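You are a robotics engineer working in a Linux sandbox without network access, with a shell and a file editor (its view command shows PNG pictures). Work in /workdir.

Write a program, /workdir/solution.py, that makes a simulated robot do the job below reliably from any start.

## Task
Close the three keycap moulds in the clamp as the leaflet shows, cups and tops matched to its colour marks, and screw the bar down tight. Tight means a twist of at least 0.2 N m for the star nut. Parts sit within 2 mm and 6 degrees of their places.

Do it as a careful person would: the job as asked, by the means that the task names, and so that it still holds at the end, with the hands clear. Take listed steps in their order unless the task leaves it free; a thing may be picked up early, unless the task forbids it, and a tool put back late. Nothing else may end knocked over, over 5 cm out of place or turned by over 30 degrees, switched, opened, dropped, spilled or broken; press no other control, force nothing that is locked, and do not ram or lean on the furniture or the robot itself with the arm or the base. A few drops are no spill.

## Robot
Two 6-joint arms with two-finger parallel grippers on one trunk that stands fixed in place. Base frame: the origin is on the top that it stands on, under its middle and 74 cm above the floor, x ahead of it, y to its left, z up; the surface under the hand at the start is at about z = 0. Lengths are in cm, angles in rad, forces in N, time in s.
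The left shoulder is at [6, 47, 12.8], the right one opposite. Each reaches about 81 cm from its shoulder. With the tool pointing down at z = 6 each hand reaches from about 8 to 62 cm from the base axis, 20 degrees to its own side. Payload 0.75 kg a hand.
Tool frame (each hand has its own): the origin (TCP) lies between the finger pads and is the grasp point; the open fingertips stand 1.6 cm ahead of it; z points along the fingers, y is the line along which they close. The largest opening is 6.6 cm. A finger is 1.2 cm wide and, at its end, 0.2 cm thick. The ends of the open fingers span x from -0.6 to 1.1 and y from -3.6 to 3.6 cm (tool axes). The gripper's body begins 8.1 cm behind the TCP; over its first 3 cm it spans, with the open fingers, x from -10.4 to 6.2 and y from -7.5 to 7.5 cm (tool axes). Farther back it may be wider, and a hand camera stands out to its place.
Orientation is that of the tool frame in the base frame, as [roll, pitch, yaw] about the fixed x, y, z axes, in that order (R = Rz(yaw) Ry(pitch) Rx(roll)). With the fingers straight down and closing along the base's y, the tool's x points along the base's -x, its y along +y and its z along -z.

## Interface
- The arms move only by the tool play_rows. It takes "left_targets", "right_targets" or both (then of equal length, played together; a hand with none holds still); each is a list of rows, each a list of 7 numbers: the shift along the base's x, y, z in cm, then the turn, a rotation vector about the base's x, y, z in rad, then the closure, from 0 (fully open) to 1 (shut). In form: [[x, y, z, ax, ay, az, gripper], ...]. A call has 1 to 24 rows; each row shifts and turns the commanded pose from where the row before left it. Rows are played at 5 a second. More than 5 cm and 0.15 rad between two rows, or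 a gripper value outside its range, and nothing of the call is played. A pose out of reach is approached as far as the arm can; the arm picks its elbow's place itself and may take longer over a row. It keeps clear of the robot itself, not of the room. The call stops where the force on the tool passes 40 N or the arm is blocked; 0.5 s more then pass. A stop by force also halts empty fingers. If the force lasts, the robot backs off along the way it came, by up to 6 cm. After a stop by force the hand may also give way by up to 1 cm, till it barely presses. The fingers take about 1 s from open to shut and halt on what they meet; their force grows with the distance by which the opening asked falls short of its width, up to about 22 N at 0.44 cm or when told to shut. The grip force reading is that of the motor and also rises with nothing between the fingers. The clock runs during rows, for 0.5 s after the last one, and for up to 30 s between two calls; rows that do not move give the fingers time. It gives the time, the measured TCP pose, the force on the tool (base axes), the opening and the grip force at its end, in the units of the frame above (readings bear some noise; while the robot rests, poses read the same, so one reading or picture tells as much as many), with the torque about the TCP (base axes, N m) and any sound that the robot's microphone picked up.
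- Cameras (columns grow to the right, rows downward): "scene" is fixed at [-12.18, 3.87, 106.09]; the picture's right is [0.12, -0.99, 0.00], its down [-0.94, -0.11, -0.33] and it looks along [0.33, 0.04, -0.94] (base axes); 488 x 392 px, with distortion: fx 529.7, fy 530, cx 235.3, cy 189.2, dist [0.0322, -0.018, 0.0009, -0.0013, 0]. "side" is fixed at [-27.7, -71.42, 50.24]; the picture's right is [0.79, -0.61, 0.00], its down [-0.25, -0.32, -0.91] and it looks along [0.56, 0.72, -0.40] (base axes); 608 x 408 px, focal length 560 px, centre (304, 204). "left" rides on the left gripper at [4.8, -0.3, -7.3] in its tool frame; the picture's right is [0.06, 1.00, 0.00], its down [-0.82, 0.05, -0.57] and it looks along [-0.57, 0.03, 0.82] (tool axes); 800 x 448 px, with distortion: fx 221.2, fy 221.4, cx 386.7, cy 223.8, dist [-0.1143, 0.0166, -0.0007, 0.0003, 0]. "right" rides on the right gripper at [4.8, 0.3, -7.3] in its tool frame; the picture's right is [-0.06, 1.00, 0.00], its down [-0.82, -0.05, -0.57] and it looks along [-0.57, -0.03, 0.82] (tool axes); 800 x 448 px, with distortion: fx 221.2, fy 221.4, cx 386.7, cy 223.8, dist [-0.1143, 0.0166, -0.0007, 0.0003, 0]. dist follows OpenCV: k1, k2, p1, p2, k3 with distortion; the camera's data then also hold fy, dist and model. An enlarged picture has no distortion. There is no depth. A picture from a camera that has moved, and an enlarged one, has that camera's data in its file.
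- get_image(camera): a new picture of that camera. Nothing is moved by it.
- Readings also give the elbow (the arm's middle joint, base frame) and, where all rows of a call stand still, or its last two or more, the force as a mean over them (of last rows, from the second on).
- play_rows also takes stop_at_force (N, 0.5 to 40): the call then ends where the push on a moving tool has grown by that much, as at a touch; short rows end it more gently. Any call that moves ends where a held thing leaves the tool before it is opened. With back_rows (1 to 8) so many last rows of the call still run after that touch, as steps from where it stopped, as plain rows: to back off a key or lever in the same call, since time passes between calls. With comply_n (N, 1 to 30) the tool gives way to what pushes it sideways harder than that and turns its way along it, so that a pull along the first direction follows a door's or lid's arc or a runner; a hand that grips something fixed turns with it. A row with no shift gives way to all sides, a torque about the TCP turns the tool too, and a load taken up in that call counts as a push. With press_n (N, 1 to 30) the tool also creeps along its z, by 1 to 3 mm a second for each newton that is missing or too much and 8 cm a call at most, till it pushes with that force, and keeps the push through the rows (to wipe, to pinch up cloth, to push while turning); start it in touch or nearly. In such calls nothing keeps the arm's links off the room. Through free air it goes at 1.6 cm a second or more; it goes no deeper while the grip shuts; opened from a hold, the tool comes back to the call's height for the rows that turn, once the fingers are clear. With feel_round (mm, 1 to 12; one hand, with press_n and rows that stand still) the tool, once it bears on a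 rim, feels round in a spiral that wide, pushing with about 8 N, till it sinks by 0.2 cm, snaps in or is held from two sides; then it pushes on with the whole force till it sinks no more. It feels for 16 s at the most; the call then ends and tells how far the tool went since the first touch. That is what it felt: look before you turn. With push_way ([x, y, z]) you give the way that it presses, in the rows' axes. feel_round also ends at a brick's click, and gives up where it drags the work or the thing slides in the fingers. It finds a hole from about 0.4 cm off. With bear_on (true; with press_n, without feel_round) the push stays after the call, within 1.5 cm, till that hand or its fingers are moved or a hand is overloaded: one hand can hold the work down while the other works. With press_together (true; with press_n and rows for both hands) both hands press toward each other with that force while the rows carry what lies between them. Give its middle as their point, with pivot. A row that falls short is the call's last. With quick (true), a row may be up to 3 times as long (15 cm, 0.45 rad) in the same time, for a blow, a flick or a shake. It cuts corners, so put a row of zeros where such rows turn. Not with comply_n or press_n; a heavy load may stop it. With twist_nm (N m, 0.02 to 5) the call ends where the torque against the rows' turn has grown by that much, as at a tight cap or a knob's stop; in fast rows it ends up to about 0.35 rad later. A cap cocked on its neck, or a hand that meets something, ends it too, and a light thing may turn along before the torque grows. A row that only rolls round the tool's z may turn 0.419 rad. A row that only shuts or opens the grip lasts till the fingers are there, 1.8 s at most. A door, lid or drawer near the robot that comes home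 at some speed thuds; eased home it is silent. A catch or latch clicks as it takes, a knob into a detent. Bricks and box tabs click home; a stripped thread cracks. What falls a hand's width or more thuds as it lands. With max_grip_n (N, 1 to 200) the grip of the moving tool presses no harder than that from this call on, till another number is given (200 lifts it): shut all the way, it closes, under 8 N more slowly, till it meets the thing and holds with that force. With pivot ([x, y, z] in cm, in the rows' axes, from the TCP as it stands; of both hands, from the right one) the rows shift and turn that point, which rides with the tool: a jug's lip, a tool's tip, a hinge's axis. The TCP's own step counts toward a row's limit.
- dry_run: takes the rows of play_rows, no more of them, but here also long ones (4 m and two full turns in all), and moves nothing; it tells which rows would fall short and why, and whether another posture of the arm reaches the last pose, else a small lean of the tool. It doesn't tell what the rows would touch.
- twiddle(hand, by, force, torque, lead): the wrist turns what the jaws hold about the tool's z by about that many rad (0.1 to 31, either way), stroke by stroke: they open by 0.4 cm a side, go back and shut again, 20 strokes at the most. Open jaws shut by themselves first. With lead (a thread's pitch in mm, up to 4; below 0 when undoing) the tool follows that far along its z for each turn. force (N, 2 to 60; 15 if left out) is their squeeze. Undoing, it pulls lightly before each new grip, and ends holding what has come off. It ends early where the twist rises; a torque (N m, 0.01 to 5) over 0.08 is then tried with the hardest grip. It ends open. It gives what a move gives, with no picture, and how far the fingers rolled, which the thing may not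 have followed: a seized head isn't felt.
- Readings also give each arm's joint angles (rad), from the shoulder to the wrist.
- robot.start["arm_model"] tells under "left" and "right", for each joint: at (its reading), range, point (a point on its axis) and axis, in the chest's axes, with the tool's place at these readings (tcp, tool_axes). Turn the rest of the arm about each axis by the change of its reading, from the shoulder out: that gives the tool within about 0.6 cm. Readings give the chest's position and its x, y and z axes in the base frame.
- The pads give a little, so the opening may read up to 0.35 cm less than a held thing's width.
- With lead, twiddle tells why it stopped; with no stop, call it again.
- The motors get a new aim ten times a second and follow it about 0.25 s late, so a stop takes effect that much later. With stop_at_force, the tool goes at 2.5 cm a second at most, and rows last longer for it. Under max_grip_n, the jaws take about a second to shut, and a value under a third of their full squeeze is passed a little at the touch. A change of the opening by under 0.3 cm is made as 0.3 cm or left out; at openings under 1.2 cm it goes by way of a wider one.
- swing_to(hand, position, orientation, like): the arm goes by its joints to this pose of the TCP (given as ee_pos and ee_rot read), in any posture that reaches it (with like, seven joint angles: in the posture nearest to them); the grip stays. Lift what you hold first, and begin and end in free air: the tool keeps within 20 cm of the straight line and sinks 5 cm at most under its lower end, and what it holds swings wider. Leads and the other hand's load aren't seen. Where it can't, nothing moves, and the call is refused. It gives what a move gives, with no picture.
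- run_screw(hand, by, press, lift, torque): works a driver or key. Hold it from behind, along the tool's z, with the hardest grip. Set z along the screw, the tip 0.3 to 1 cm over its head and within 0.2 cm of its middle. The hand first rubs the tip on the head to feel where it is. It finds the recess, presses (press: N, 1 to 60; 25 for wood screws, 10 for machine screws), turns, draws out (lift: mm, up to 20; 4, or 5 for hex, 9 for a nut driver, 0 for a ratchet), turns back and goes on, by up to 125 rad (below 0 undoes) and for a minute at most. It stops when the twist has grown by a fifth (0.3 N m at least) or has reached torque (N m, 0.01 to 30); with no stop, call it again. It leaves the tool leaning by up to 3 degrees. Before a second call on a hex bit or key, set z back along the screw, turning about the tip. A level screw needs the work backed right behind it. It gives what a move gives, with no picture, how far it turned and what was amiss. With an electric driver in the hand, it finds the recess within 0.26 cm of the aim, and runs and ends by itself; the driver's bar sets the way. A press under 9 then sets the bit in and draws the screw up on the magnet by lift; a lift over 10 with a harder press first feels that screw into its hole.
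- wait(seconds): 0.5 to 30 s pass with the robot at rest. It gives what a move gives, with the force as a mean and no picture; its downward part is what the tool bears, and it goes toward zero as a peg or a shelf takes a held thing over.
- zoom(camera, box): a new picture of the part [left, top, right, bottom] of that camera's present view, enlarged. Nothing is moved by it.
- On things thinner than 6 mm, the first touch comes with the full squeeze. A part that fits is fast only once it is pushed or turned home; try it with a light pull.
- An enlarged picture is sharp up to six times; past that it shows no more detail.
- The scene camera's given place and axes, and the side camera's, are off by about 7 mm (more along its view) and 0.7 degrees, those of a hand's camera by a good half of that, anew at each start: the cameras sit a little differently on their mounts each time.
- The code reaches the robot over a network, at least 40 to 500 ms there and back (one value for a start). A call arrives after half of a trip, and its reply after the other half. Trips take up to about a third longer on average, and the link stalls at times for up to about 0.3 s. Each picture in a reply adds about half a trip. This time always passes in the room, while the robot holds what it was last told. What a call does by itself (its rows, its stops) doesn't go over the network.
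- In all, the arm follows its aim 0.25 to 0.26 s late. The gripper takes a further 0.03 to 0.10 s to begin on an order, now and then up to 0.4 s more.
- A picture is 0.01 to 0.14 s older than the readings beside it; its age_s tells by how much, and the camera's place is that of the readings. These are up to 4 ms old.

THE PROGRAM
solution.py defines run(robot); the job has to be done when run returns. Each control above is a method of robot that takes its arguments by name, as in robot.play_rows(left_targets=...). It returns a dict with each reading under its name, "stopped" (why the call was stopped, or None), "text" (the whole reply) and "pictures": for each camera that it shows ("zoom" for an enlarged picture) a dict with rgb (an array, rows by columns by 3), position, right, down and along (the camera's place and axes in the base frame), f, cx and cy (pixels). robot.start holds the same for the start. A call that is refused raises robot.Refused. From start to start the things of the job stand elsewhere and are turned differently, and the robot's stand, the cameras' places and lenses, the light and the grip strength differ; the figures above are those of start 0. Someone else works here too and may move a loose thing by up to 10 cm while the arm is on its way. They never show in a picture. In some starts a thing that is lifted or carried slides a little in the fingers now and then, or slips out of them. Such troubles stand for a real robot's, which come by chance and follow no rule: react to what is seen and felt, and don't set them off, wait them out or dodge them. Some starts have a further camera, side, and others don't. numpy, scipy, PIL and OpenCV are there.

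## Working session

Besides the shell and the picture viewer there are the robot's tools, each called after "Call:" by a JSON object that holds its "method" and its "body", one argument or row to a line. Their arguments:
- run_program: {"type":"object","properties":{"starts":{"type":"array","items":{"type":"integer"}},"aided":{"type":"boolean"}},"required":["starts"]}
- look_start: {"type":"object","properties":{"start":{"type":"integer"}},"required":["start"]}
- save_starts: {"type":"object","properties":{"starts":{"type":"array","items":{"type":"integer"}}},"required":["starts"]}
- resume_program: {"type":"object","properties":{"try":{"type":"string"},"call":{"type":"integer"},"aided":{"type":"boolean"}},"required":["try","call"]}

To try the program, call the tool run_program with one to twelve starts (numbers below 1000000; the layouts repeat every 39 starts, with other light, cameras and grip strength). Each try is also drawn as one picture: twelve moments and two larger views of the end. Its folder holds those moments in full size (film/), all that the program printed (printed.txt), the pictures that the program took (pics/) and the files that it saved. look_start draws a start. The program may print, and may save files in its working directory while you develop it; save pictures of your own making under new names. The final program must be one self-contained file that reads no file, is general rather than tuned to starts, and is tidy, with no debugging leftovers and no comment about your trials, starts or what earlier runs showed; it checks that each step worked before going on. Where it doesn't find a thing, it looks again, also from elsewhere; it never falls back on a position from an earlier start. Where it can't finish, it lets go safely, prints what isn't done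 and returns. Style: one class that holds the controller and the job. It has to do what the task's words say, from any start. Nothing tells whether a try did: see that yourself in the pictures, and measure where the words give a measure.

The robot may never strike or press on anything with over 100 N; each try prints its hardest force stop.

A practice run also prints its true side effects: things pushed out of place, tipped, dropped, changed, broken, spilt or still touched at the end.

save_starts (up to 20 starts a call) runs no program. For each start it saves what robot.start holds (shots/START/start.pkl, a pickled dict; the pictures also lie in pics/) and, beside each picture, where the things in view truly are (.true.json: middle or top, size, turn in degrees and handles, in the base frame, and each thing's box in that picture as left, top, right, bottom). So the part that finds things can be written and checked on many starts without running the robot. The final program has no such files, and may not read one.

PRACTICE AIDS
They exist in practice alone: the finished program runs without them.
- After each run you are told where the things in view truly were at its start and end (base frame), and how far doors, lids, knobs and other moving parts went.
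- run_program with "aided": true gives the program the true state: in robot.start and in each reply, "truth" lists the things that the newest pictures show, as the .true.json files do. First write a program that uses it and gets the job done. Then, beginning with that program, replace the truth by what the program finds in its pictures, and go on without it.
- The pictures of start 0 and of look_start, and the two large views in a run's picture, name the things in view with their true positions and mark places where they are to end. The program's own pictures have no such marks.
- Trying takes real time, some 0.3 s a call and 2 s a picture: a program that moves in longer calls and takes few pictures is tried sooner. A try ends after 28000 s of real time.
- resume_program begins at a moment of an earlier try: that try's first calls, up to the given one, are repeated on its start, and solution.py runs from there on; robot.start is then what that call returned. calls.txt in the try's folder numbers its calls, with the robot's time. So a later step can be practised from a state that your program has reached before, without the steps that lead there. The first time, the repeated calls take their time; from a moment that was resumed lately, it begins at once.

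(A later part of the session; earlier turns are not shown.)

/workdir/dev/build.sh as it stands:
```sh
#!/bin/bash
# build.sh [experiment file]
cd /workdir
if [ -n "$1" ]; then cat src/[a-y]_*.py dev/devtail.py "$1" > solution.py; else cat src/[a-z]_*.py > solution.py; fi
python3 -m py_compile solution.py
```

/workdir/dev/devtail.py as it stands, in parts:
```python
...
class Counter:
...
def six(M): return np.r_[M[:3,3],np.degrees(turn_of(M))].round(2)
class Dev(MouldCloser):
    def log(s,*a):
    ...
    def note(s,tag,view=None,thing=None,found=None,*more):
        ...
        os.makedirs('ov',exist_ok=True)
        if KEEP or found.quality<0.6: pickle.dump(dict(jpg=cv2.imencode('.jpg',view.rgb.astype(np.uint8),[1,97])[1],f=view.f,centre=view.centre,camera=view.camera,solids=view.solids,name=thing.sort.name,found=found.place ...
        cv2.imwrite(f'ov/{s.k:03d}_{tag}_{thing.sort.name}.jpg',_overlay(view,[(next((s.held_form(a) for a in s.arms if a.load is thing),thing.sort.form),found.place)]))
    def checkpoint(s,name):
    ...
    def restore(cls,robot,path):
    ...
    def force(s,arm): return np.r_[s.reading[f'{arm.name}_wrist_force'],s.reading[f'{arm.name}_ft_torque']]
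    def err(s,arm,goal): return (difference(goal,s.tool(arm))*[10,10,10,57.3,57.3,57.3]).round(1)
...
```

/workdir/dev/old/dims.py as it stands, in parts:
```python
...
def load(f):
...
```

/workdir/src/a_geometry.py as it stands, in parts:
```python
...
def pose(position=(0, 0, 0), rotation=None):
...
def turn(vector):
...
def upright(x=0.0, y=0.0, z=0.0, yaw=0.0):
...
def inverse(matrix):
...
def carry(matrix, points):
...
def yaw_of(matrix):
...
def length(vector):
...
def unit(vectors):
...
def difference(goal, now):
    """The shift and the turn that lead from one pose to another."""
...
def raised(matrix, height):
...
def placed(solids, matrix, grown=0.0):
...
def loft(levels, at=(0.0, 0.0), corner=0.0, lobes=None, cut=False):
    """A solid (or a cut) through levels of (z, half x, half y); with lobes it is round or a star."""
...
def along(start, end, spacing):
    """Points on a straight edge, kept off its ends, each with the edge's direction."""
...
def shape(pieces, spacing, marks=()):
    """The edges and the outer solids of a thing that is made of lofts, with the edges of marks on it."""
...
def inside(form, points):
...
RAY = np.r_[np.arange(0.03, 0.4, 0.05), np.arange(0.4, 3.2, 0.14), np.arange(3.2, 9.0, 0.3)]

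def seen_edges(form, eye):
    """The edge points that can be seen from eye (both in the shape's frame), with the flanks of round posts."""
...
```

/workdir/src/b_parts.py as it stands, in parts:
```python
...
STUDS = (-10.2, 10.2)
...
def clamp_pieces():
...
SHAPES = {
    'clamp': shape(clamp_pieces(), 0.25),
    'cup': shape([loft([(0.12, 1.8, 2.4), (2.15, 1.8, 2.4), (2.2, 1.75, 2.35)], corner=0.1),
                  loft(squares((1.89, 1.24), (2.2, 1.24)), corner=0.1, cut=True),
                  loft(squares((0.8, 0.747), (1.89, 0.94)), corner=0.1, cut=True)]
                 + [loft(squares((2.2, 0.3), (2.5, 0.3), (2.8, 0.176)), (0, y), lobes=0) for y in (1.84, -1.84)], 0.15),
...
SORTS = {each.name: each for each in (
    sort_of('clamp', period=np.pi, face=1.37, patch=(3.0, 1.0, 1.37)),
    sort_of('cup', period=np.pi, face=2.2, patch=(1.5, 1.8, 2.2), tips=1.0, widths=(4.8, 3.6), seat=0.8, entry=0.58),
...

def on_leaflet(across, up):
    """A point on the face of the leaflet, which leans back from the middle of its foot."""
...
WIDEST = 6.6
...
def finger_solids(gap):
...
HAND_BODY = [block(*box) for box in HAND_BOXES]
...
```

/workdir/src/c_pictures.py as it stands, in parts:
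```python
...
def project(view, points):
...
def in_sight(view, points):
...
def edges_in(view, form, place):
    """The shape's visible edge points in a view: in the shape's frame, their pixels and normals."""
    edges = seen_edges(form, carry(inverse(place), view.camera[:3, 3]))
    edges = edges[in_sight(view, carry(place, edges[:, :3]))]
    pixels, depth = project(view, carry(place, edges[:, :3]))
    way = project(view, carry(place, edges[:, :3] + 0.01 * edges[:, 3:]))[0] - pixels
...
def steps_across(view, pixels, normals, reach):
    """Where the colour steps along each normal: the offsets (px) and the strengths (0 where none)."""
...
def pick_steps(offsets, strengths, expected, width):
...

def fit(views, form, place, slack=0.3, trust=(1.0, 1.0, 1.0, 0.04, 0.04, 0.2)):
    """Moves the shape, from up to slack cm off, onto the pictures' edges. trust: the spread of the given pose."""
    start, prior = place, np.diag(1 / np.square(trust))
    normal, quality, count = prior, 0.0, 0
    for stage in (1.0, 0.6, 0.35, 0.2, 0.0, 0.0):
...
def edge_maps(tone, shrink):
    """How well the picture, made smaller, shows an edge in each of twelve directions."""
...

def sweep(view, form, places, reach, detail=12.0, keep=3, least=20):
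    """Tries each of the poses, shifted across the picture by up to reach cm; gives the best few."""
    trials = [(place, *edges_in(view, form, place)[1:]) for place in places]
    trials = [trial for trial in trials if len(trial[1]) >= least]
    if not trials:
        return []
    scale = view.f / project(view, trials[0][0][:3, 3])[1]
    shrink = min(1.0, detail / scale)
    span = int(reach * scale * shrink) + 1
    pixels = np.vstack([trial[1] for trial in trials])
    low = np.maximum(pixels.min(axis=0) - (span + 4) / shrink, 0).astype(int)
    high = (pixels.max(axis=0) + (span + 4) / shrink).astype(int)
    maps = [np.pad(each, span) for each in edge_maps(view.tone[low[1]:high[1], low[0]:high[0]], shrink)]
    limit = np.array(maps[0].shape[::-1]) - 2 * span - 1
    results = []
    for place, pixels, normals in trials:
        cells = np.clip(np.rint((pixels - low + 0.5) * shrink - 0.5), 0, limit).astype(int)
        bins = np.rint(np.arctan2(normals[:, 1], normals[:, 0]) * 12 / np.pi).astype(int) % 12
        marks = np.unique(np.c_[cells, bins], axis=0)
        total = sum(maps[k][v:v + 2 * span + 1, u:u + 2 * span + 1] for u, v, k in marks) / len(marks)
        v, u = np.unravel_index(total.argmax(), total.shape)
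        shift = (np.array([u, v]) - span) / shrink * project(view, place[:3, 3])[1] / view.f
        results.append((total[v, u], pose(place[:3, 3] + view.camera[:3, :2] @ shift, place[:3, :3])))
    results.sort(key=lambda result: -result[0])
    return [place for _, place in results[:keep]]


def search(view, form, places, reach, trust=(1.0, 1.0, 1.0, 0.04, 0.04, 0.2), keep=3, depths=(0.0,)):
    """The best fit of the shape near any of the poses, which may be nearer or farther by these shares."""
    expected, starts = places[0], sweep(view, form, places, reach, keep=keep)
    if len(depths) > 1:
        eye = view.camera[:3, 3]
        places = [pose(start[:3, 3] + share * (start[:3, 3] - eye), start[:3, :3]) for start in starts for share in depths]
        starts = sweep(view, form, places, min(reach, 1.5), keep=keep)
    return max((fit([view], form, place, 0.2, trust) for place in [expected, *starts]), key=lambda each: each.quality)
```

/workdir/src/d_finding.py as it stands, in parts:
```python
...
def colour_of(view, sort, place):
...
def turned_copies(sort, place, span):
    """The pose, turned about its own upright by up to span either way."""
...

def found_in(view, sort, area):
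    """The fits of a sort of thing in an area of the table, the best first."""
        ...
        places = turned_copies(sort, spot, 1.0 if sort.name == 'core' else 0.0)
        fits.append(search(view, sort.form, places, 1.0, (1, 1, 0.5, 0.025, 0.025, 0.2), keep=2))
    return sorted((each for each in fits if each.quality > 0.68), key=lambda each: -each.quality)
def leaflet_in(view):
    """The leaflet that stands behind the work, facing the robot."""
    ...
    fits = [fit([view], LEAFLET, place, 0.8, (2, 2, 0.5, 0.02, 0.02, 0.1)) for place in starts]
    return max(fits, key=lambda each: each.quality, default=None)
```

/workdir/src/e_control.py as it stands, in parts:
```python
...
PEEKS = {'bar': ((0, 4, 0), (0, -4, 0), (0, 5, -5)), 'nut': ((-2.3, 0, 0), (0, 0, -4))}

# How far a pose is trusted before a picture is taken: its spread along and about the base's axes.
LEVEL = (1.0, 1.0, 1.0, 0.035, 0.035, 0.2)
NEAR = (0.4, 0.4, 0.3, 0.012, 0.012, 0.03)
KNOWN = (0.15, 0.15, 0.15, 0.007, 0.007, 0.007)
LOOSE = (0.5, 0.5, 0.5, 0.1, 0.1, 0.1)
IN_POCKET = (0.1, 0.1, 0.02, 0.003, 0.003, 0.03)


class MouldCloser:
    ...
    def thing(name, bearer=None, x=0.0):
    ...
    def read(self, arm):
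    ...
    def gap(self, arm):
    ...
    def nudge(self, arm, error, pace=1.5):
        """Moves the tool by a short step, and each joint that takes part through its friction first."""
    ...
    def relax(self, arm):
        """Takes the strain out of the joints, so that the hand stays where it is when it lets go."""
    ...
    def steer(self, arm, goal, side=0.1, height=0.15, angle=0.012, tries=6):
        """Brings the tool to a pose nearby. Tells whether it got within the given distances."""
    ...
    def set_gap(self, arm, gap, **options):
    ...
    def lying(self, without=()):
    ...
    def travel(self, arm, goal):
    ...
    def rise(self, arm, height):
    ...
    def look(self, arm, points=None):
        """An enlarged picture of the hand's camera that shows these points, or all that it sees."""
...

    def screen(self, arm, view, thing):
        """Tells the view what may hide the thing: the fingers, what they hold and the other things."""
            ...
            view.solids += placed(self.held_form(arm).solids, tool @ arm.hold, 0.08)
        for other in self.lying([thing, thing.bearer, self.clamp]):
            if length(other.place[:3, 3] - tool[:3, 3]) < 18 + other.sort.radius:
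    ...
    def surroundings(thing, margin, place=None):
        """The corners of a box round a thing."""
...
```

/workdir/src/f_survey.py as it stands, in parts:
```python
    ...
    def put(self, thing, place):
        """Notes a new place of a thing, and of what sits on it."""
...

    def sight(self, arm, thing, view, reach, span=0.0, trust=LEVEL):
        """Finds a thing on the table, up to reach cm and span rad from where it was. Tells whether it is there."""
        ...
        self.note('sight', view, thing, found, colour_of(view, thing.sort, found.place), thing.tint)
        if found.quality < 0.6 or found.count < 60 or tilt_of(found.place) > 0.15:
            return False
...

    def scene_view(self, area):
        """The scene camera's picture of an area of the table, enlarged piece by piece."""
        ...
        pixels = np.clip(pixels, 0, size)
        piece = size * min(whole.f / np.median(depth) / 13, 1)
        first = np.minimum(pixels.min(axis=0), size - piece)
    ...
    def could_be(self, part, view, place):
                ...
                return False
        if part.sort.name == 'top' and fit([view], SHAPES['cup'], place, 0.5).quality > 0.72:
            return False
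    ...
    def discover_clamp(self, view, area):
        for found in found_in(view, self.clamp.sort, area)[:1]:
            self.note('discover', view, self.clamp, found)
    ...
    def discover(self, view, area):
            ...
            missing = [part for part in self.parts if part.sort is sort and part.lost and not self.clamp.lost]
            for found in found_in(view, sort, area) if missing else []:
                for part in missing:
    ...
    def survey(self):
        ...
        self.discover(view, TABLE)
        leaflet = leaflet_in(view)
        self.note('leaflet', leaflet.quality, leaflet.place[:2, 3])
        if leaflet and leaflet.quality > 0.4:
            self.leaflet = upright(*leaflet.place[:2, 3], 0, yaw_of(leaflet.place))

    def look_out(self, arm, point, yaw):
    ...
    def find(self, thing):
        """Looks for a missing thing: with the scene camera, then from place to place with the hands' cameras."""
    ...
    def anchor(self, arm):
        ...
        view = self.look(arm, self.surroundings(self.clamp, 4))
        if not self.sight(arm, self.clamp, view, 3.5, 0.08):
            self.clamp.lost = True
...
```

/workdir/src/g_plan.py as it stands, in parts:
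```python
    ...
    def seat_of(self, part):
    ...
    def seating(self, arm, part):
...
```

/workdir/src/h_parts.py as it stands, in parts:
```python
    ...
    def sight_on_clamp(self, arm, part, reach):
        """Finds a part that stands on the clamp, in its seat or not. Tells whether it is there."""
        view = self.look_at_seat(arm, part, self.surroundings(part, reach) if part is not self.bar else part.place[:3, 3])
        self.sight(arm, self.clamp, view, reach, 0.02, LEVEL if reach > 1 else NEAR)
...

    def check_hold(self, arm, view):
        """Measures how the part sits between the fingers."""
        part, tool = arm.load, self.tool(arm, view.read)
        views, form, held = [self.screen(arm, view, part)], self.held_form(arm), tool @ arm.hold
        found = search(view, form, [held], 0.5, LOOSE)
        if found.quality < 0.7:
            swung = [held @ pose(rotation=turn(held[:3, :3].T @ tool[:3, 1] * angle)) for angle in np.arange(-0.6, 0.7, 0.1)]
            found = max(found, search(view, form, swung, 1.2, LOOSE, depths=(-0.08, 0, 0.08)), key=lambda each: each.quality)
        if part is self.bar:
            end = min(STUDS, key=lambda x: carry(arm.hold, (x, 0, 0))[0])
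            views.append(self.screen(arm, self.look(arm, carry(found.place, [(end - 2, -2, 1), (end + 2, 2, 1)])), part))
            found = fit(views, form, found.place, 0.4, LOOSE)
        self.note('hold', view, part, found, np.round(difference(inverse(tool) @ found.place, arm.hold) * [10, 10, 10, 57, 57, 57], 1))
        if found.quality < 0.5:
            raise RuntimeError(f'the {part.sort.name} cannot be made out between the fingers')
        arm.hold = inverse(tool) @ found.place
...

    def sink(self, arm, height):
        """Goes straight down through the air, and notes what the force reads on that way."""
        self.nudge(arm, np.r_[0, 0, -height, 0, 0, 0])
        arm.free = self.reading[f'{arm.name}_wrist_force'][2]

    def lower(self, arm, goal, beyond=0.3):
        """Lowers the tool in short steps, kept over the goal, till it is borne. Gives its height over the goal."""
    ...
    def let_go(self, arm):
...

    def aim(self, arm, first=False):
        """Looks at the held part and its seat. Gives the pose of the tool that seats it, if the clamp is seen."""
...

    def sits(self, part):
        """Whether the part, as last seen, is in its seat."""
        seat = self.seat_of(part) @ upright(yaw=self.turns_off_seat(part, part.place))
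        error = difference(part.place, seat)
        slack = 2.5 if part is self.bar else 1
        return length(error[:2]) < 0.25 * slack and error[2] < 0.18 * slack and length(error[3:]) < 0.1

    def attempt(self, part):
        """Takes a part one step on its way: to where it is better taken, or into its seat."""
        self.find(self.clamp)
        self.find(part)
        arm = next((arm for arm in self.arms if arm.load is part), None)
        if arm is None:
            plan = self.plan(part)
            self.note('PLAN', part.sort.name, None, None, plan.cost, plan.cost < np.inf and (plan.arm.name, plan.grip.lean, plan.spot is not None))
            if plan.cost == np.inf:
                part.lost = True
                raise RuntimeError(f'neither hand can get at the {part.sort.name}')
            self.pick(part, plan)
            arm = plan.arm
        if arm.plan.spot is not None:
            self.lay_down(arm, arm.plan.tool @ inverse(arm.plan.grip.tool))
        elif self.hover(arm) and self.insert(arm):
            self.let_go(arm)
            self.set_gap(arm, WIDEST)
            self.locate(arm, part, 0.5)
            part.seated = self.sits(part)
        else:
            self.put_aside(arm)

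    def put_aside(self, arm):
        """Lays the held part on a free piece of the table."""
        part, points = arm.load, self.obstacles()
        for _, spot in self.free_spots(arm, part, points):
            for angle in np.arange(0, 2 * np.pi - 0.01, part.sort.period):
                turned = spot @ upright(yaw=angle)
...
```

View /workdir/dev/t.png

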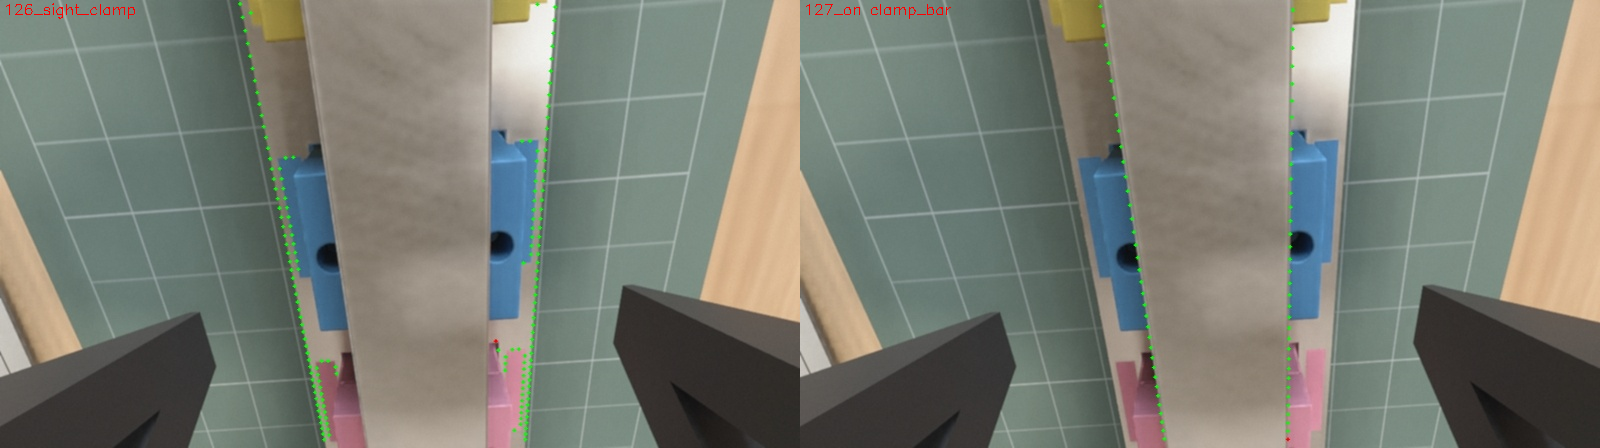

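```bash
cd /workdir && cat > dev/ed.py <<'EOF'
def sub(f,a,b):
    f='/workdir/src/'+f; s=open(f).read(); assert s.count(a)==1,(f,s.count(a),a); open(f,'w').write(s.replace(a,b))
def between(f,a,b,new):
    f='/workdir/src/'+f; s=open(f).read(); i=s.index(a); j=s.index(b,i) if b else len(s); open(f,'w').write(s[:i]+new+s[j:])
EOF
cd dev && python3 - <<'EOF'
from ed import *
between('a_geometry.py','def seen_edges(',None,'''def edges_from(form, eye):
    """A shape's edge points, with the flanks that its round posts show to an eye (both in the shape's frame)."""
    edges = [form.edges]
    for piece in form.pieces:
        if piece.lobes == 0 and not piece.cut:
            towards = unit(eye[:2] - piece.at)
            (foot, radius, _), (head, _, _) = piece.levels[:2]
            for side in (radius, -radius):
                flank = (piece.at + side * np.array([-towards[1], towards[0]])) * form.scale[:2]
                edges.append(along((*flank, foot), (*flank, head), 0.1))
    return np.vstack(edges)


def hides(form, eye, points):
    """Which of its own points a shape hides from an eye."""
    rays = points[:, None] + RAY[:, None] * unit(eye - points)[:, None]
    return inside(form, rays.reshape(-1, 3) / form.scale).reshape(len(points), len(RAY)).any(axis=1)


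''')
sub('c_pictures.py','''    edges = seen_edges(form, carry(inverse(place), view.camera[:3, 3]))
    edges = edges[in_sight(view, carry(place, edges[:, :3]))]
''','''    eye = carry(inverse(place), view.camera[:3, 3])
    edges = edges_from(form, eye)
    edges = edges[in_sight(view, carry(place, edges[:, :3]))]
    edges = edges[~hides(form, eye, edges[:, :3])]
''')
sub('c_pictures.py','''def fit(views, form, place, slack=0.3, trust=(1.0, 1.0, 1.0, 0.04, 0.04, 0.2)):
    """Moves the shape, from up to slack cm off, onto the pictures' edges. trust: the spread of the given pose."""
    start, prior = place, np.diag(1 / np.square(trust))
''','''def fit(views, form, place, slack, trust):
    """Moves the shape, from up to slack cm off, onto the pictures' edges. trust: the spread of the given pose."""
    axes = np.kron(np.eye(2), place[:3, :3])
    start, prior = place, axes @ np.diag(1 / np.square(trust)) @ axes.T
''')
between('c_pictures.py','def sweep(',None,'''def sweep(view, form, places, reach, detail=12.0, keep=3, least=20):
    """Tries each of the poses, shifted at its height by up to reach cm; gives the best few."""
    trials = [(place, *edges_in(view, form, place)) for place in places]
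    trials = [(place, carry(place, points.mean(axis=0)), pixels, normals)
              for place, points, pixels, normals in trials if len(points) >= least]
    if not trials:
        return []
    scale = view.f / project(view, trials[0][1])[1]
    shrink = min(1.0, detail / scale)
    span = int(reach * scale * shrink) + 1
    pixels = np.vstack([trial[2] for trial in trials])
    low = np.maximum(pixels.min(axis=0) - (span + 4) / shrink, 0).astype(int)
    high = (pixels.max(axis=0) + (span + 4) / shrink).astype(int)
    maps = [np.pad(each, span) for each in edge_maps(view.tone[low[1]:high[1], low[0]:high[0]], shrink)]
    limit = np.array(maps[0].shape[::-1]) - 2 * span - 1
    results, eye = [], view.camera[:3, 3]
    for place, middle, pixels, normals in trials:
        cells = np.clip(np.rint((pixels - low + 0.5) * shrink - 0.5), 0, limit).astype(int)
        bins = np.rint(np.arctan2(normals[:, 1], normals[:, 0]) * 12 / np.pi).astype(int) % 12
        marks = np.unique(np.c_[cells, bins], axis=0)
        total = sum(maps[k][v:v + 2 * span + 1, u:u + 2 * span + 1] for u, v, k in marks) / len(marks)
        v, u = np.unravel_index(total.argmax(), total.shape)
        ray = middle - eye + view.camera[:3, :2] @ (np.array([u, v]) - span) / shrink * project(view, middle)[1] / view.f
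        results.append((total[v, u], pose(eye + ray * (middle - eye)[2] / ray[2] - middle) @ place))
    results.sort(key=lambda result: -result[0])
    return [place for _, place in results[:keep]]


def slid(view, form, place, reach):
    """The pose, moved along its own x to where the picture shows its edges best."""
    points, _, normals = edges_in(view, form, place)

    def support(shift):
        pixels = project(view, carry(place, points + (shift, 0, 0)))[0]
        return pick_steps(*steps_across(view, pixels, normals, 3), np.zeros(len(points)), 1.3)[2].sum()

    return place @ pose((max(np.arange(-reach, reach, 0.04), key=support), 0, 0))


def best_of(fits):
    return max(fits, key=lambda each: each.quality)


def search(view, form, places, reach, trust, keep=3):
    """The best fit of the shape within reach of any of the poses, of which the first is the likeliest."""
    starts = sweep(view, form, places, reach, keep=keep)
    if reach > 1:
        starts = sweep(view, form, [raised(start, height) for start in starts for height in (0, -0.5, 0.5)], 1, keep=keep)
    found = best_of(fit([view], form, place, 0.2, trust) for place in [places[0], *starts])
    if found.count and form.edges[:, 0].max() > 10:
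        found = best_of([found, fit([view], form, slid(view, form, found.place, reach + 0.6), 0.1, trust)])
    return found

''')
sub('b_parts.py','''def on_leaflet(''','''@lru_cache(maxsize=None)
def stack_of(parts):
    """The shape of the clamp together with the parts on it, each given by its sort's name, its x and its height."""
    *pieces, one_stud, other_stud = clamp_pieces()
    for name, x, z in parts:
        for piece in SHAPES[name].pieces[:1 if name == 'cup' else None]:
            pieces.append(loft(piece.levels[[0, -1]] + (z, 0, 0), piece.at + (x, 0), piece.corner, piece.lobes, piece.cut))
    return shape(pieces + [one_stud, other_stud], 0.25)


def on_leaflet(''')
sub('d_finding.py','def found_in(view, sort, area):','def found_in(view, sort, form, area):')
sub('d_finding.py','search(view, sort.form, places, 1.0,','search(view, form, places, 1.0,')
sub('d_finding.py','''    return max(fits, key=lambda each: each.quality, default=None)''','''    return best_of(fits).place if fits and best_of(fits).quality > 0.5 else None''')
sub('f_survey.py','''        leaflet = leaflet_in(view)
        self.note('leaflet', leaflet.quality, leaflet.place[:2, 3])
        if leaflet and leaflet.quality > 0.4:
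            self.leaflet = upright(*leaflet.place[:2, 3], 0, yaw_of(leaflet.place))
''','''        leaflet = leaflet_in(view)
        if leaflet is not None:
            self.leaflet = upright(*leaflet[:2, 3], 0, yaw_of(leaflet))
            self.note('leaflet', six(self.leaflet))
''')
sub('f_survey.py','found_in(view, self.clamp.sort, area)','found_in(view, self.clamp.sort, self.stack(), area)')
sub('f_survey.py','found_in(view, sort, area)','found_in(view, sort, sort.form, area)')
sub('f_survey.py',"place, 0.5).quality","place, 0.5, LEVEL).quality")
sub('f_survey.py',"self.clamp, view, 3.5, 0.08)","self.clamp, view, 3.5, 0.2)")
between('f_survey.py','    def sight(','        if found.quality < 0.6','''    def stack(self):
        """The shape of the clamp with all that is seated on it, but for the small parts."""
        seats = [(part.sort.name, inverse(self.clamp.place) @ self.seat_of(part, nominal=True))
                 for part in (*self.cups, *self.tops, self.bar) if part.seated]
        return stack_of(tuple((name, round(seat[0, 3], 2), round(seat[2, 3], 2)) for name, seat in seats))

    def sight(self, arm, thing, view, reach, span=0.0, trust=LEVEL):
        """Finds a thing on the table, up to reach cm and span rad from where it was. Tells whether it is there."""
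        form = self.stack() if thing is self.clamp else thing.sort.form
        self.screen(arm, view, thing, form is not thing.sort.form)
        found = search(view, form, turned_copies(thing.sort, thing.place, span), reach, trust)
        self.note('sight', view, thing, found, colour_of(view, thing.sort, found.place), thing.tint)
''')
between('f_survey.py','    def stack(','    def sight(','''    def stacked(self):
        return [part for part in (*self.cups, *self.tops, self.bar) if part.seated]

    def stack(self):
        """The shape of the clamp with the larger parts that are seated on it."""
        return stack_of(tuple((part.sort.name, part.x + part.bearer.x, part.sort.seat + part.bearer.sort.seat)
                              for part in self.stacked()))

''')
sub('f_survey.py','''        form = self.stack() if thing is self.clamp else thing.sort.form
        self.screen(arm, view, thing, form is not thing.sort.form)
''','''        form, within = (self.stack(), self.stacked()) if thing is self.clamp else (thing.sort.form, [])
        self.screen(arm, view, thing, within)
''')
sub('b_parts.py',"patch=(3.0, 1.0, 1.37))","patch=(3.0, 1.0, 1.37), seat=0.0)")
sub('e_control.py',"def screen(self, arm, view, thing):","def screen(self, arm, view, thing, within=()):")
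sub('e_control.py',"self.lying([thing, thing.bearer, self.clamp]):","self.lying([thing, thing.bearer, self.clamp, *within]):")
sub('e_control.py',"LEVEL = (1.0, 1.0, 1.0, 0.035, 0.035, 0.2)","LEVEL = (1.0, 1.0, 0.5, 0.03, 0.03, 0.2)")
sub('e_control.py',"along and about the base's axes.","along and about the thing's own axes.")
sub('e_control.py',"IN_POCKET = (0.1, 0.1, 0.02, 0.003, 0.003, 0.03)\n","""IN_PLACE = (0.1, 0.1, 0.02, 0.003, 0.003, 0.03)
BAR_IN_HAND = (0.2, 0.1, 0.2, 0.005, 0.03, 0.02)
BAR_IN_AIR = (0.6, 0.08, 0.25, 0.005, 0.015, 0.004)
BAR_ON_STUDS = (0.6, 0.4, 0.02, 0.005, 0.006, 0.008)
""")
sub('f_survey.py',"def scene_view(self, area):","def scene_view(self, area, detail=13):")
sub('f_survey.py',"np.median(depth) / 13, 1)","np.median(depth) / detail, 1)")
between('h_parts.py','    def check_hold(',"        self.note('hold'",'''    def check_hold(self, arm, view):
        """Measures how the part sits between the fingers."""
        part, tool = arm.load, self.tool(arm, view.read)
        views, form, held = [self.screen(arm, view, part)], self.held_form(arm), tool @ arm.hold
        if part is self.bar:
            end = min(STUDS, key=lambda x: carry(arm.hold, (x, 0, 0))[0])
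            views.append(self.screen(arm, self.look(arm, carry(held, [(end - 2, -2, 1), (end + 2, 2, 1)])), part))
            found = fit(views, form, held, 0.5, BAR_IN_HAND)
        else:
            found = search(view, form, [held], 0.5, LOOSE)
        if found.quality < 0.7:
            swung = [tool @ pose((0, 0, depth), turn((0, angle, 0))) @ arm.hold
                     for angle in np.arange(-0.6, 0.7, 0.1) for depth in (-0.3, 0.3, 0.9)]
            found = best_of([found, search(view, form, swung, 1.0, LOOSE)])
''')
between('h_parts.py','    def sink(','    def lower(','''    def sink(self, arm, height):
        """Goes straight down through the air, and notes what the force reads on that way."""
        self.nudge(arm, np.r_[0, 0, -height, 0, 0, 0])
        arm.free = min(self.reading[f'{arm.name}_wrist_force'][2], 5)

''')
between('h_parts.py','    def aim(','    def sits(','''    def seating_pose(self, arm):
        """The pose of the tool that puts the held part into its seat."""
        part = arm.load
        return self.seat_of(part) @ upright(yaw=self.turns_off_seat(part, self.tool(arm) @ arm.hold)) @ inverse(arm.hold)

    def aim(self, arm, *search_options):
        """Looks at the held part and its seat. Tells whether the clamp was seen."""
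        part, bearer = arm.load, arm.load.bearer
        view = self.look_at_seat(arm, part, self.surroundings(part, 0.4, self.tool(arm) @ arm.hold))
        self.check_hold(arm, view)
        if not self.sight(arm, self.clamp, view, *search_options):
            return False
        if part is not self.bar:
            found = fit([self.screen(arm, view, bearer)], bearer.sort.form, bearer.place, 0.15, IN_PLACE)
            self.note('bearer', view, bearer, found, six(inverse(bearer.place) @ found.place))
            self.put(bearer, found.place)
        return True

    def aim_from_above(self, arm, trust):
        """The bar hides the studs from the hand's camera: the scene camera tells how it lies over them."""
        corners, held = self.surroundings(self.clamp, 0.5)[:, :2], self.tool(arm) @ arm.hold
        view = self.scene_view(np.c_[corners.min(axis=0), corners.max(axis=0) + (2, 0)].ravel(), 25)
        hand = placed(finger_solids(self.gap(arm)) + HAND_BODY, self.tool(arm), 0.5)
        view.solids = hand + placed(self.bar.sort.form.solids, held, 0.3)
        clamp = search(view, self.stack(), turned_copies(self.clamp.sort, self.clamp.place, 0.06), 2.0, FROM_ABOVE)
        self.note('above', view, self.clamp, clamp)
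        view.solids, view.camera = hand, self.clamp.place @ inverse(clamp.place) @ view.camera
        bar = fit([view], self.bar.sort.form, slid(view, self.bar.sort.form, held, 1.0), 0.3, trust)
        self.note('above', view, self.bar, bar, six(inverse(held) @ bar.place))
        if min(clamp.quality, bar.quality) > 0.5:
            arm.hold = inverse(self.tool(arm)) @ bar.place

    def hover(self, arm):
        """Brings the part to just above its seat, by way of a place from which the seat can be seen."""
        part, above = arm.load, arm.load.sort.entry + 1.7
        tool = self.seating(arm, part)[1]
        for aside in PEEKS.get(part.sort.name, ((0, 0, -1), (-1, 0, -5))):
            self.travel(arm, raised(tool, above) @ pose(aside))
            if self.aim(arm, 2.0, 0.04):
                self.steer(arm, raised(self.seating_pose(arm), above), 0.25, 0.25, 0.02, tries=2)
                self.sink(arm, 0.8)
                return
        self.clamp.lost = True
        raise RuntimeError('the clamp is not where it was')

    def insert(self, arm):
        """Lowers the hovering part into its seat, with a few tries. Tells whether it went in."""
        part, entry = arm.load, arm.load.sort.entry
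        for attempt in range(4):
            if part is not self.bar or attempt == 0:
                self.aim(arm, 0.4, 0.0, KNOWN)
                if part is self.bar:
                    self.aim_from_above(arm, BAR_IN_AIR)
            goal = self.seating_pose(arm)
            self.steer(arm, raised(goal, entry + (0.6 if part is self.bar else 0.45)), 0.07, 0.15, 0.006, tries=10)
            self.note('hovering', attempt, None, None, self.err(arm, goal), self.force(arm), arm.free)
            left = self.lower(arm, goal, 0.8 if part is self.bar else 0.3)
            if left < 0.4 * entry:
                return True
            if part is self.bar and left > entry - 0.6:
                arm.hold = inverse(self.tool(arm)) @ raised(self.tool(arm) @ arm.hold, entry - left)
                self.aim_from_above(arm, BAR_ON_STUDS)
            self.relax(arm)
            self.nudge(arm, np.r_[0, 0, max(entry + 0.9 - left, 0.9), 0, 0, 0])
        self.rise(arm, 2)
        return False

''')
sub('e_control.py',"BAR_IN_HAND =","FROM_ABOVE = (1.0, 1.0, 0.3, 0.008, 0.008, 0.1)\nBAR_IN_HAND =")
between('h_parts.py','    def sits(','    def put_aside(','''    def sits(self, part):
        """Whether the part, as last seen, is in its seat."""
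        error = difference(part.place, self.seat_of(part) @ upright(yaw=self.turns_off_seat(part, part.place)))
        return length(error[:2]) < 0.25 and error[2] > -0.18 and length(error[3:]) < 0.1

    def attempt(self, part):
        """Takes a part one step on its way: to where it is better taken, or into its seat."""
        self.find(self.clamp)
        self.find(part)
        arm = next((arm for arm in self.arms if arm.load is part), None)
        if arm is None:
            plan = self.plan(part)
            self.note('PLAN', part.sort.name, None, None, plan.cost, plan.cost < np.inf and (plan.arm.name, plan.grip.lean, plan.spot is not None))
            if plan.cost == np.inf:
                part.lost = True
                raise RuntimeError(f'neither hand can get at the {part.sort.name}')
            self.pick(part, plan)
            arm = plan.arm
        if arm.plan.spot is not None:
            return self.lay_down(arm, arm.plan.tool @ inverse(arm.plan.grip.tool))
        if self.seating(arm, part)[0] == np.inf:
            return self.put_aside(arm)
        self.checkpoint(f'held{part.sort.name}{self.robot.n}'); self.note
        self.hover(arm)
        if not self.insert(arm):
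            return self.put_aside(arm)
        self.let_go(arm)
        self.set_gap(arm, WIDEST)
        if part is self.bar:
            part.place, part.seated = self.seat_of(part), True
        else:
            self.locate(arm, part, 0.5)
            part.seated = self.sits(part)

''')
sub('h_parts.py',"self.surroundings(part, reach) if part is not self.bar else part.place[:3, 3])","self.surroundings(part, reach))")
s=open('/workdir/dev/devtail.py').read()
s=s.replace("next((s.held_form(a) for a in s.arms if a.load is thing),thing.sort.form)","s.stack() if thing is s.clamp and tag!='bearer' else next((s.held_form(a) for a in s.arms if a.load is thing),thing.sort.form)")
s=s.replace("name=thing.sort.name,found","name=thing.sort.name,stack=tuple((p.sort.name,p.x+p.bearer.x,p.sort.seat+p.bearer.sort.seat) for p in s.stacked()),found")
open('/workdir/dev/devtail.py','w').write(s)
EOF
cd ..; ls runs/030_start2/ck_*; ls runs/030_start3/ck_* | tr '\n' ' '
```

```text
runs/030_start2/ck_bar821.pkl
runs/030_start2/ck_core305.pkl
runs/030_start2/ck_core349.pkl
runs/030_start2/ck_core396.pkl
runs/030_start2/ck_cup144.pkl
runs/030_start2/ck_cup214.pkl
runs/030_start2/ck_cup254.pkl
runs/030_start2/ck_nut861.pkl
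runs/030_start2/ck_nut910.pkl
runs/030_start2/ck_screw1061.pkl
runs/030_start2/ck_screw972.pkl
runs/030_start2/ck_stroke1059.pkl
runs/030_start2/ck_top438.pkl
runs/030_start2/ck_top480.pkl
runs/030_start2/ck_top569.pkl
runs/030_start3/ck_bar671.pkl runs/030_start3/ck_core236.pkl runs/030_start3/ck_core281.pkl runs/030_start3/ck_core363.pkl runs/030_start3/ck_cup107.pkl runs/030_start3/ck_cup188.pkl runs/030_start3/ck_cup69.pkl runs/030_start3/ck_nut713.pkl runs/030_start3/ck_nut756.pkl runs/030_start3/ck_screw808.pkl runs/030_start3/ck_screw906.pkl runs/030_start3/ck_stroke904.pkl runs/030_start3/ck_stroke920.pkl runs/030_start3/ck_top409.pkl runs/030_start3/ck_top453.pkl runs/030_start3/ck_top490.pkl 
```

```bash
cd /workdir/dev && python3 - <<'EOF'
from ed import *
sub('h_parts.py',"error[2] > -0.18","error[2] < 0.18")
EOF
cat > x14.py <<'EOF'
KEEP=True
def run(robot):
    s=Dev.restore(Counter(robot),'/workdir/runs/030_start2/ck_top569.pkl'); s.robot.n=569
    s.share_out(s.nuts)
    for part in [s.bar,*s.nuts]:
        s.persist(lambda: s.attempt(part), lambda: part.seated, 'x',4); s.log('SEATED')
    for nut in s.nuts: s.screw(nut)
    s.checkpoint('down')
EOF
cd ..; dev/build.sh dev/x14.py
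cat > dev/lg.sh <<'EOF'
#!/bin/bash
# lg.sh run [from-pattern] : compact log
sed -n "/${2:-.}/,\$p" /workdir/runs/$1/log.txt | sed -E 's/ +/ /g; s/ t=[0-9]+//; s/\[ /[/g; s/ \]/]/g; s/(#[0-9]+ sight .* n=[0-9]+ \[[^]]*\]).*/\1/' | grep -v checkpoint | cut -c1-${W:-170}
EOF
chmod +x dev/lg.sh
```

```text
(no output)
```

Call:
{"method": "resume_program", "body": {
  "try": "030_start2",
  "call": 569
}}

```text
start 2: the program ran to its end; ended at 1275 s after 269 calls; force stops 0; side effects: none; picture: runs/032_start2/film.png
truly, at the start (base frame, cm): mould clamp middle [25.0, 0.0, 3.5], turned -90.0 degrees; mould cup middle [16.7, 2.7, 1.4], turned 105.0 degrees; mould cup middle [26.9, 16.7, 1.4], turned -115.0 degrees; mould cup middle [34.5, 13.7, 1.4], turned 100.0 degrees; stem core middle [22.8, 33.4, 1.2], turned -81.0 degrees; stem core middle [28.3, -25.0, 1.2], turned -143.0 degrees; stem core middle [8.6, -12.5, 1.2], turned 39.0 degrees; mould top middle [17.4, -20.1, 0.8], turned -114.0 degrees; mould top middle [8.8, -3.4, 0.8], turned -171.0 degrees; mould top middle [17.6, 13.2, 0.8], turned 2.0 degrees; pressure bar middle [35.0, -7.0, 0.5], turned 88.0 degrees; star nut middle [31.7, 32.0, 0.7], turned 106.0 degrees; star nut middle [21.2, -26.9, 0.7], turned 98.0 degrees; mould leaflet middle [50.5, 15.6, 13.3], turned -84.0 degrees; volume knob middle [34.2, 45.1, 0.8], turned -90.0 degrees; pad keycap middle [29.4, 45.1, 0.6], turned -88.0 degrees
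truly, at the end (base frame, cm): mould clamp middle [24.8, -0.1, 3.5], turned -91.0 degrees; mould cup middle [24.7, 0.0, 2.2], turned 89.0 degrees; mould cup middle [24.6, -6.1, 2.2], turned 89.0 degrees; mould cup middle [24.9, 5.9, 2.2], turned 89.0 degrees; stem core middle [24.9, 5.9, 3.1], turned -91.0 degrees; stem core middle [24.6, -6.1, 3.1], turned -90.0 degrees; stem core middle [24.7, 0.0, 3.1], turned 88.0 degrees; mould top middle [24.6, -6.1, 3.8], turned -91.0 degrees; mould top middle [24.9, 5.9, 3.8], turned 89.0 degrees; mould top middle [24.8, 0.0, 3.8], turned -91.0 degrees; pressure bar middle [24.7, 0.0, 5.1], turned 89.0 degrees; star nut middle [24.9, 10.1, 6.4], turned 45.0 degrees; star nut middle [24.6, -10.3, 6.4], turned 108.0 degrees; mould leaflet middle [50.5, 15.6, 13.3], turned -84.0 degrees; pad keycap middle [29.4, 45.1, 0.6], turned -88.0 degrees; pad switch middle [19.8, 45.1, 0.8], turned -94.0 degrees
```

```bash
cd /workdir && dev/lg.sh 032_start2 | sed '/SCREW/,$d' | grep -v lower | head -60
```

```text
[569] PLAN bar 0.10073905007969185 ('right', 0, False)
[576] #122 sight bar [34.66 -7.31 0.24 0.19 0.13 88.5] q=0.97 n=196 [0.28 2.25 1.07 0.87 1.66 0.11]
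[581] #123 sight bar [34.84 -7.43 -0.03 0.27 -0.11 88.48] q=0.96 n=184 [0.27 2.21 0.71 0.66 1.64 0.11]
[588] at grip [-0.9 -0. 0.2 0. -0. 0.1] [-0.6 -1.7 1.6 0.03 -0.01 0.04]
[589] gap 2.94 33.1
[592] #124 hold bar [34.67 -7.35 2.6 0.56 0.08 88.45] q=0.81 n=249 [0.09 0.9 0.46 0.36 0.28 0.07] [0.6 -0.9 -0.3 -0. -0.4 -0.]
[596] #125 hold bar [21.14 -0.31 8.37 0.61 -0.53 90.12] q=0.82 n=250 [0.09 0.81 0.48 0.34 0.28 0.06] [-1.4 -0. 1. -0. -0.1 0.1]
[596] #126 sight clamp [24.69 -0.37 -0.19 1.26 1.46 91.] q=0.81 n=403 [0.37 0.24 0.46 0.38 0.49 0.15]
[600] #127 hold bar [25.08 -0.31 7.85 0.33 0.03 90.8] q=0.80 n=251 [0.1 0.75 0.54 0.36 0.28 0.07] [-0.4 0.1 -0.3 -0. 0.3 0.]
[600] #128 sight clamp [25. -0.38 -0.02 -0.08 0.3 91.14] q=0.90 n=235 [0.16 0.44 0.52 0.32 0.33 0.14]
[602] #129 above clamp [24.53 -0.75 1.04 -0.74 0.4 90.3] q=0.78 n=750 [0.38 0.21 1.08 0.24 0.3 0.1]
[602] #130 above bar [25.12 -0.29 7.81 0.11 -0.17 90.85] q=0.84 n=180 [0.5 0.25 1.3 0.46 0.28 0.17] [0.03 -0. -0.06 0.06 0.25 0.07]
[604] hovering 0 [-0. -0.5 -31.1 -0. -0. -0.2] [0.8 1.2 -3.7 -0.01 0. 0.] 1.0
[618] SEATED
[618] PLAN nut 0.07144941377523972 ('right', 0, False)
[622] #131 sight nut [21.09 -27.2 -0.24 -0.02 0.1 38.44] q=0.79 n=200 [0.26 0.29 0.73 0.87 0.86 0.85]
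[630] #132 sight nut [21.17 -27.24 0.04 -0.08 0.1 38.49] q=0.78 n=195 [0.17 0.15 0.31 0.6 0.53 0.5]
[638] at grip [-0.4 -1.8 -1.6 -0.4 0.4 -0.2] [0.4 0.8 -4. 0.09 -0.03 -0.04]
[639] gap 2.69 32.7
[641] #133 hold nut [21.13 -27. 3.01 0. -0.08 37.83] q=0.85 n=192 [0.13 0.11 0.2 0.44 0.4 0.4] [0.2 1.5 -0.3 -0.1 0.1 0.1]
[644] #134 hold nut [25.22 -8.42 8.48 0.27 1.38 90.44] q=0.81 n=192 [0.2 0.35 0.48 0.79 1.05 0.88] [-0.2 0. 0.4 -0. 0.2 0.1]
[644] #135 sight clamp [24.82 -0.33 0.13 0.03 0.33 91.08] q=0.81 n=367 [0.22 0.13 0.56 0.17 0.19 0.15]
[644] #136 bearer clamp [24.87 -0.3 -0. 0.03 -0.01 91.03] q=0.93 n=183 [0.28 0.12 0.19 0.11 0.14 0.19] [-0. -0.01 -0. 0.01 -0.03 -0.05]
[648] #137 hold nut [24.83 -10.85 7.68 -0.22 1.04 90.67] q=0.84 n=192 [0.16 0.26 0.36 0.61 0.8 0.69] [0.1 -0. -0.2 0. 0. -0.1]
[648] #138 sight clamp [24.83 -0.32 -0. 0. 0.11 91.03] q=0.80 n=271 [0.19 0.17 0.48 0.19 0.2 0.12]
[648] #139 bearer clamp [24.84 -0.31 -0. 0.02 -0.01 91.03] q=0.93 n=129 [0.21 0.14 0.19 0.16 0.17 0.15] [0. 0. -0. 0. -0.02 0.]
[654] hovering 0 [0. 0.5 -12.2 0.1 -0. -0.] [-1.7 -3.1 0.6 0.03 -0.09 0.05] 1.5
[663] #140 sight clamp [24.83 -0.29 0.01 -0.02 -0.04 90.97] q=0.77 n=421 [0.16 0.15 0.46 0.22 0.17 0.12]
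[663] #141 on clamp nut [24.99 -10.45 6.02 0.21 -0.14 90.18] q=0.81 n=191 [0.2 0.28 0.54 0.74 1.05 0.78] REL [0.04 0.01 -0.08 0.04 -0.22 0.]
[663] SEATED
[663] PLAN nut 0.1386238558447519 ('left', 0, False)
[670] #142 sight nut [31.66 31.83 -0.04 -0.14 -0.18 46.39] q=0.80 n=201 [0.26 0.29 0.85 0.98 1.13 1.04]
[675] #143 sight nut [31.63 31.86 0.07 -0.1 0.01 46.44] q=0.79 n=196 [0.16 0.17 0.32 0.55 0.73 0.58]
[681] at grip [0.6 -0.4 0.7 -0.7 -0.4 0.] [0.7 0.6 1.8 0. -0.06 -0.08]
[682] gap 2.69 32.6
[684] #144 hold nut [31.46 31.73 3.01 0.12 0.13 46.2] q=0.84 n=194 [0.13 0.14 0.23 0.46 0.6 0.48] [0.3 -0.5 -0.1 0.2 0.3 0.]
[687] #145 hold nut [24.83 7.6 8.76 -0.77 -0.79 30.34] q=0.82 n=195 [0.23 0.29 0.44 0.86 1.23 0.98] [-0.3 0. 0.4 -0. -0.5 -0.1]
[687] #146 sight clamp [24.89 -0.14 0.02 -0.38 0.16 90.14] q=0.78 n=361 [0.25 0.16 0.69 0.24 0.23 0.16]
[687] #147 bearer clamp [24.85 -0.07 0. -0.01 0.01 90.09] q=0.86 n=191 [0.26 0.14 0.19 0.14 0.15 0.18] [-0. 0.01 -0. 0. 0.02 -0.05]
[691] #148 hold nut [24.62 10.42 7.7 0.44 -0.16 30.56] q=0.84 n=195 [0.16 0.2 0.3 0.59 0.8 0.64] [0.2 0. -0.3 -0.2 0.3 -0.2]
[691] #149 sight clamp [24.88 -0.08 -0.03 -0.08 0.14 90.12] q=0.72 n=271 [0.19 0.17 0.48 0.21 0.22 0.13]
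[691] #150 bearer clamp [24.89 -0.06 -0. 0.03 -0.03 90.14] q=0.90 n=115 [0.22 0.15 0.19 0.16 0.17 0.16] [-0. -0. 0. -0. -0.04 0.03]
[701] hovering 0 [-0.1 -0.9 -13.2 -0.1 -0.1 -0.1] [0. 0.8 1.6 0.02 0.03 -0.05] 2.6
[712] #151 sight clamp [24.85 -0.02 0.03 -0.1 -0.09 90.33] q=0.71 n=407 [0.17 0.17 0.43 0.23 0.18 0.13]
[712] #152 on clamp nut [24.81 10.06 6.04 0.65 -0.07 31.35] q=0.81 n=193 [0.19 0.25 0.49 0.74 0.97 0.73] REL [-0.03 -0.13 -0.06 0.6 -0.24 0.]
[712] SEATED
```

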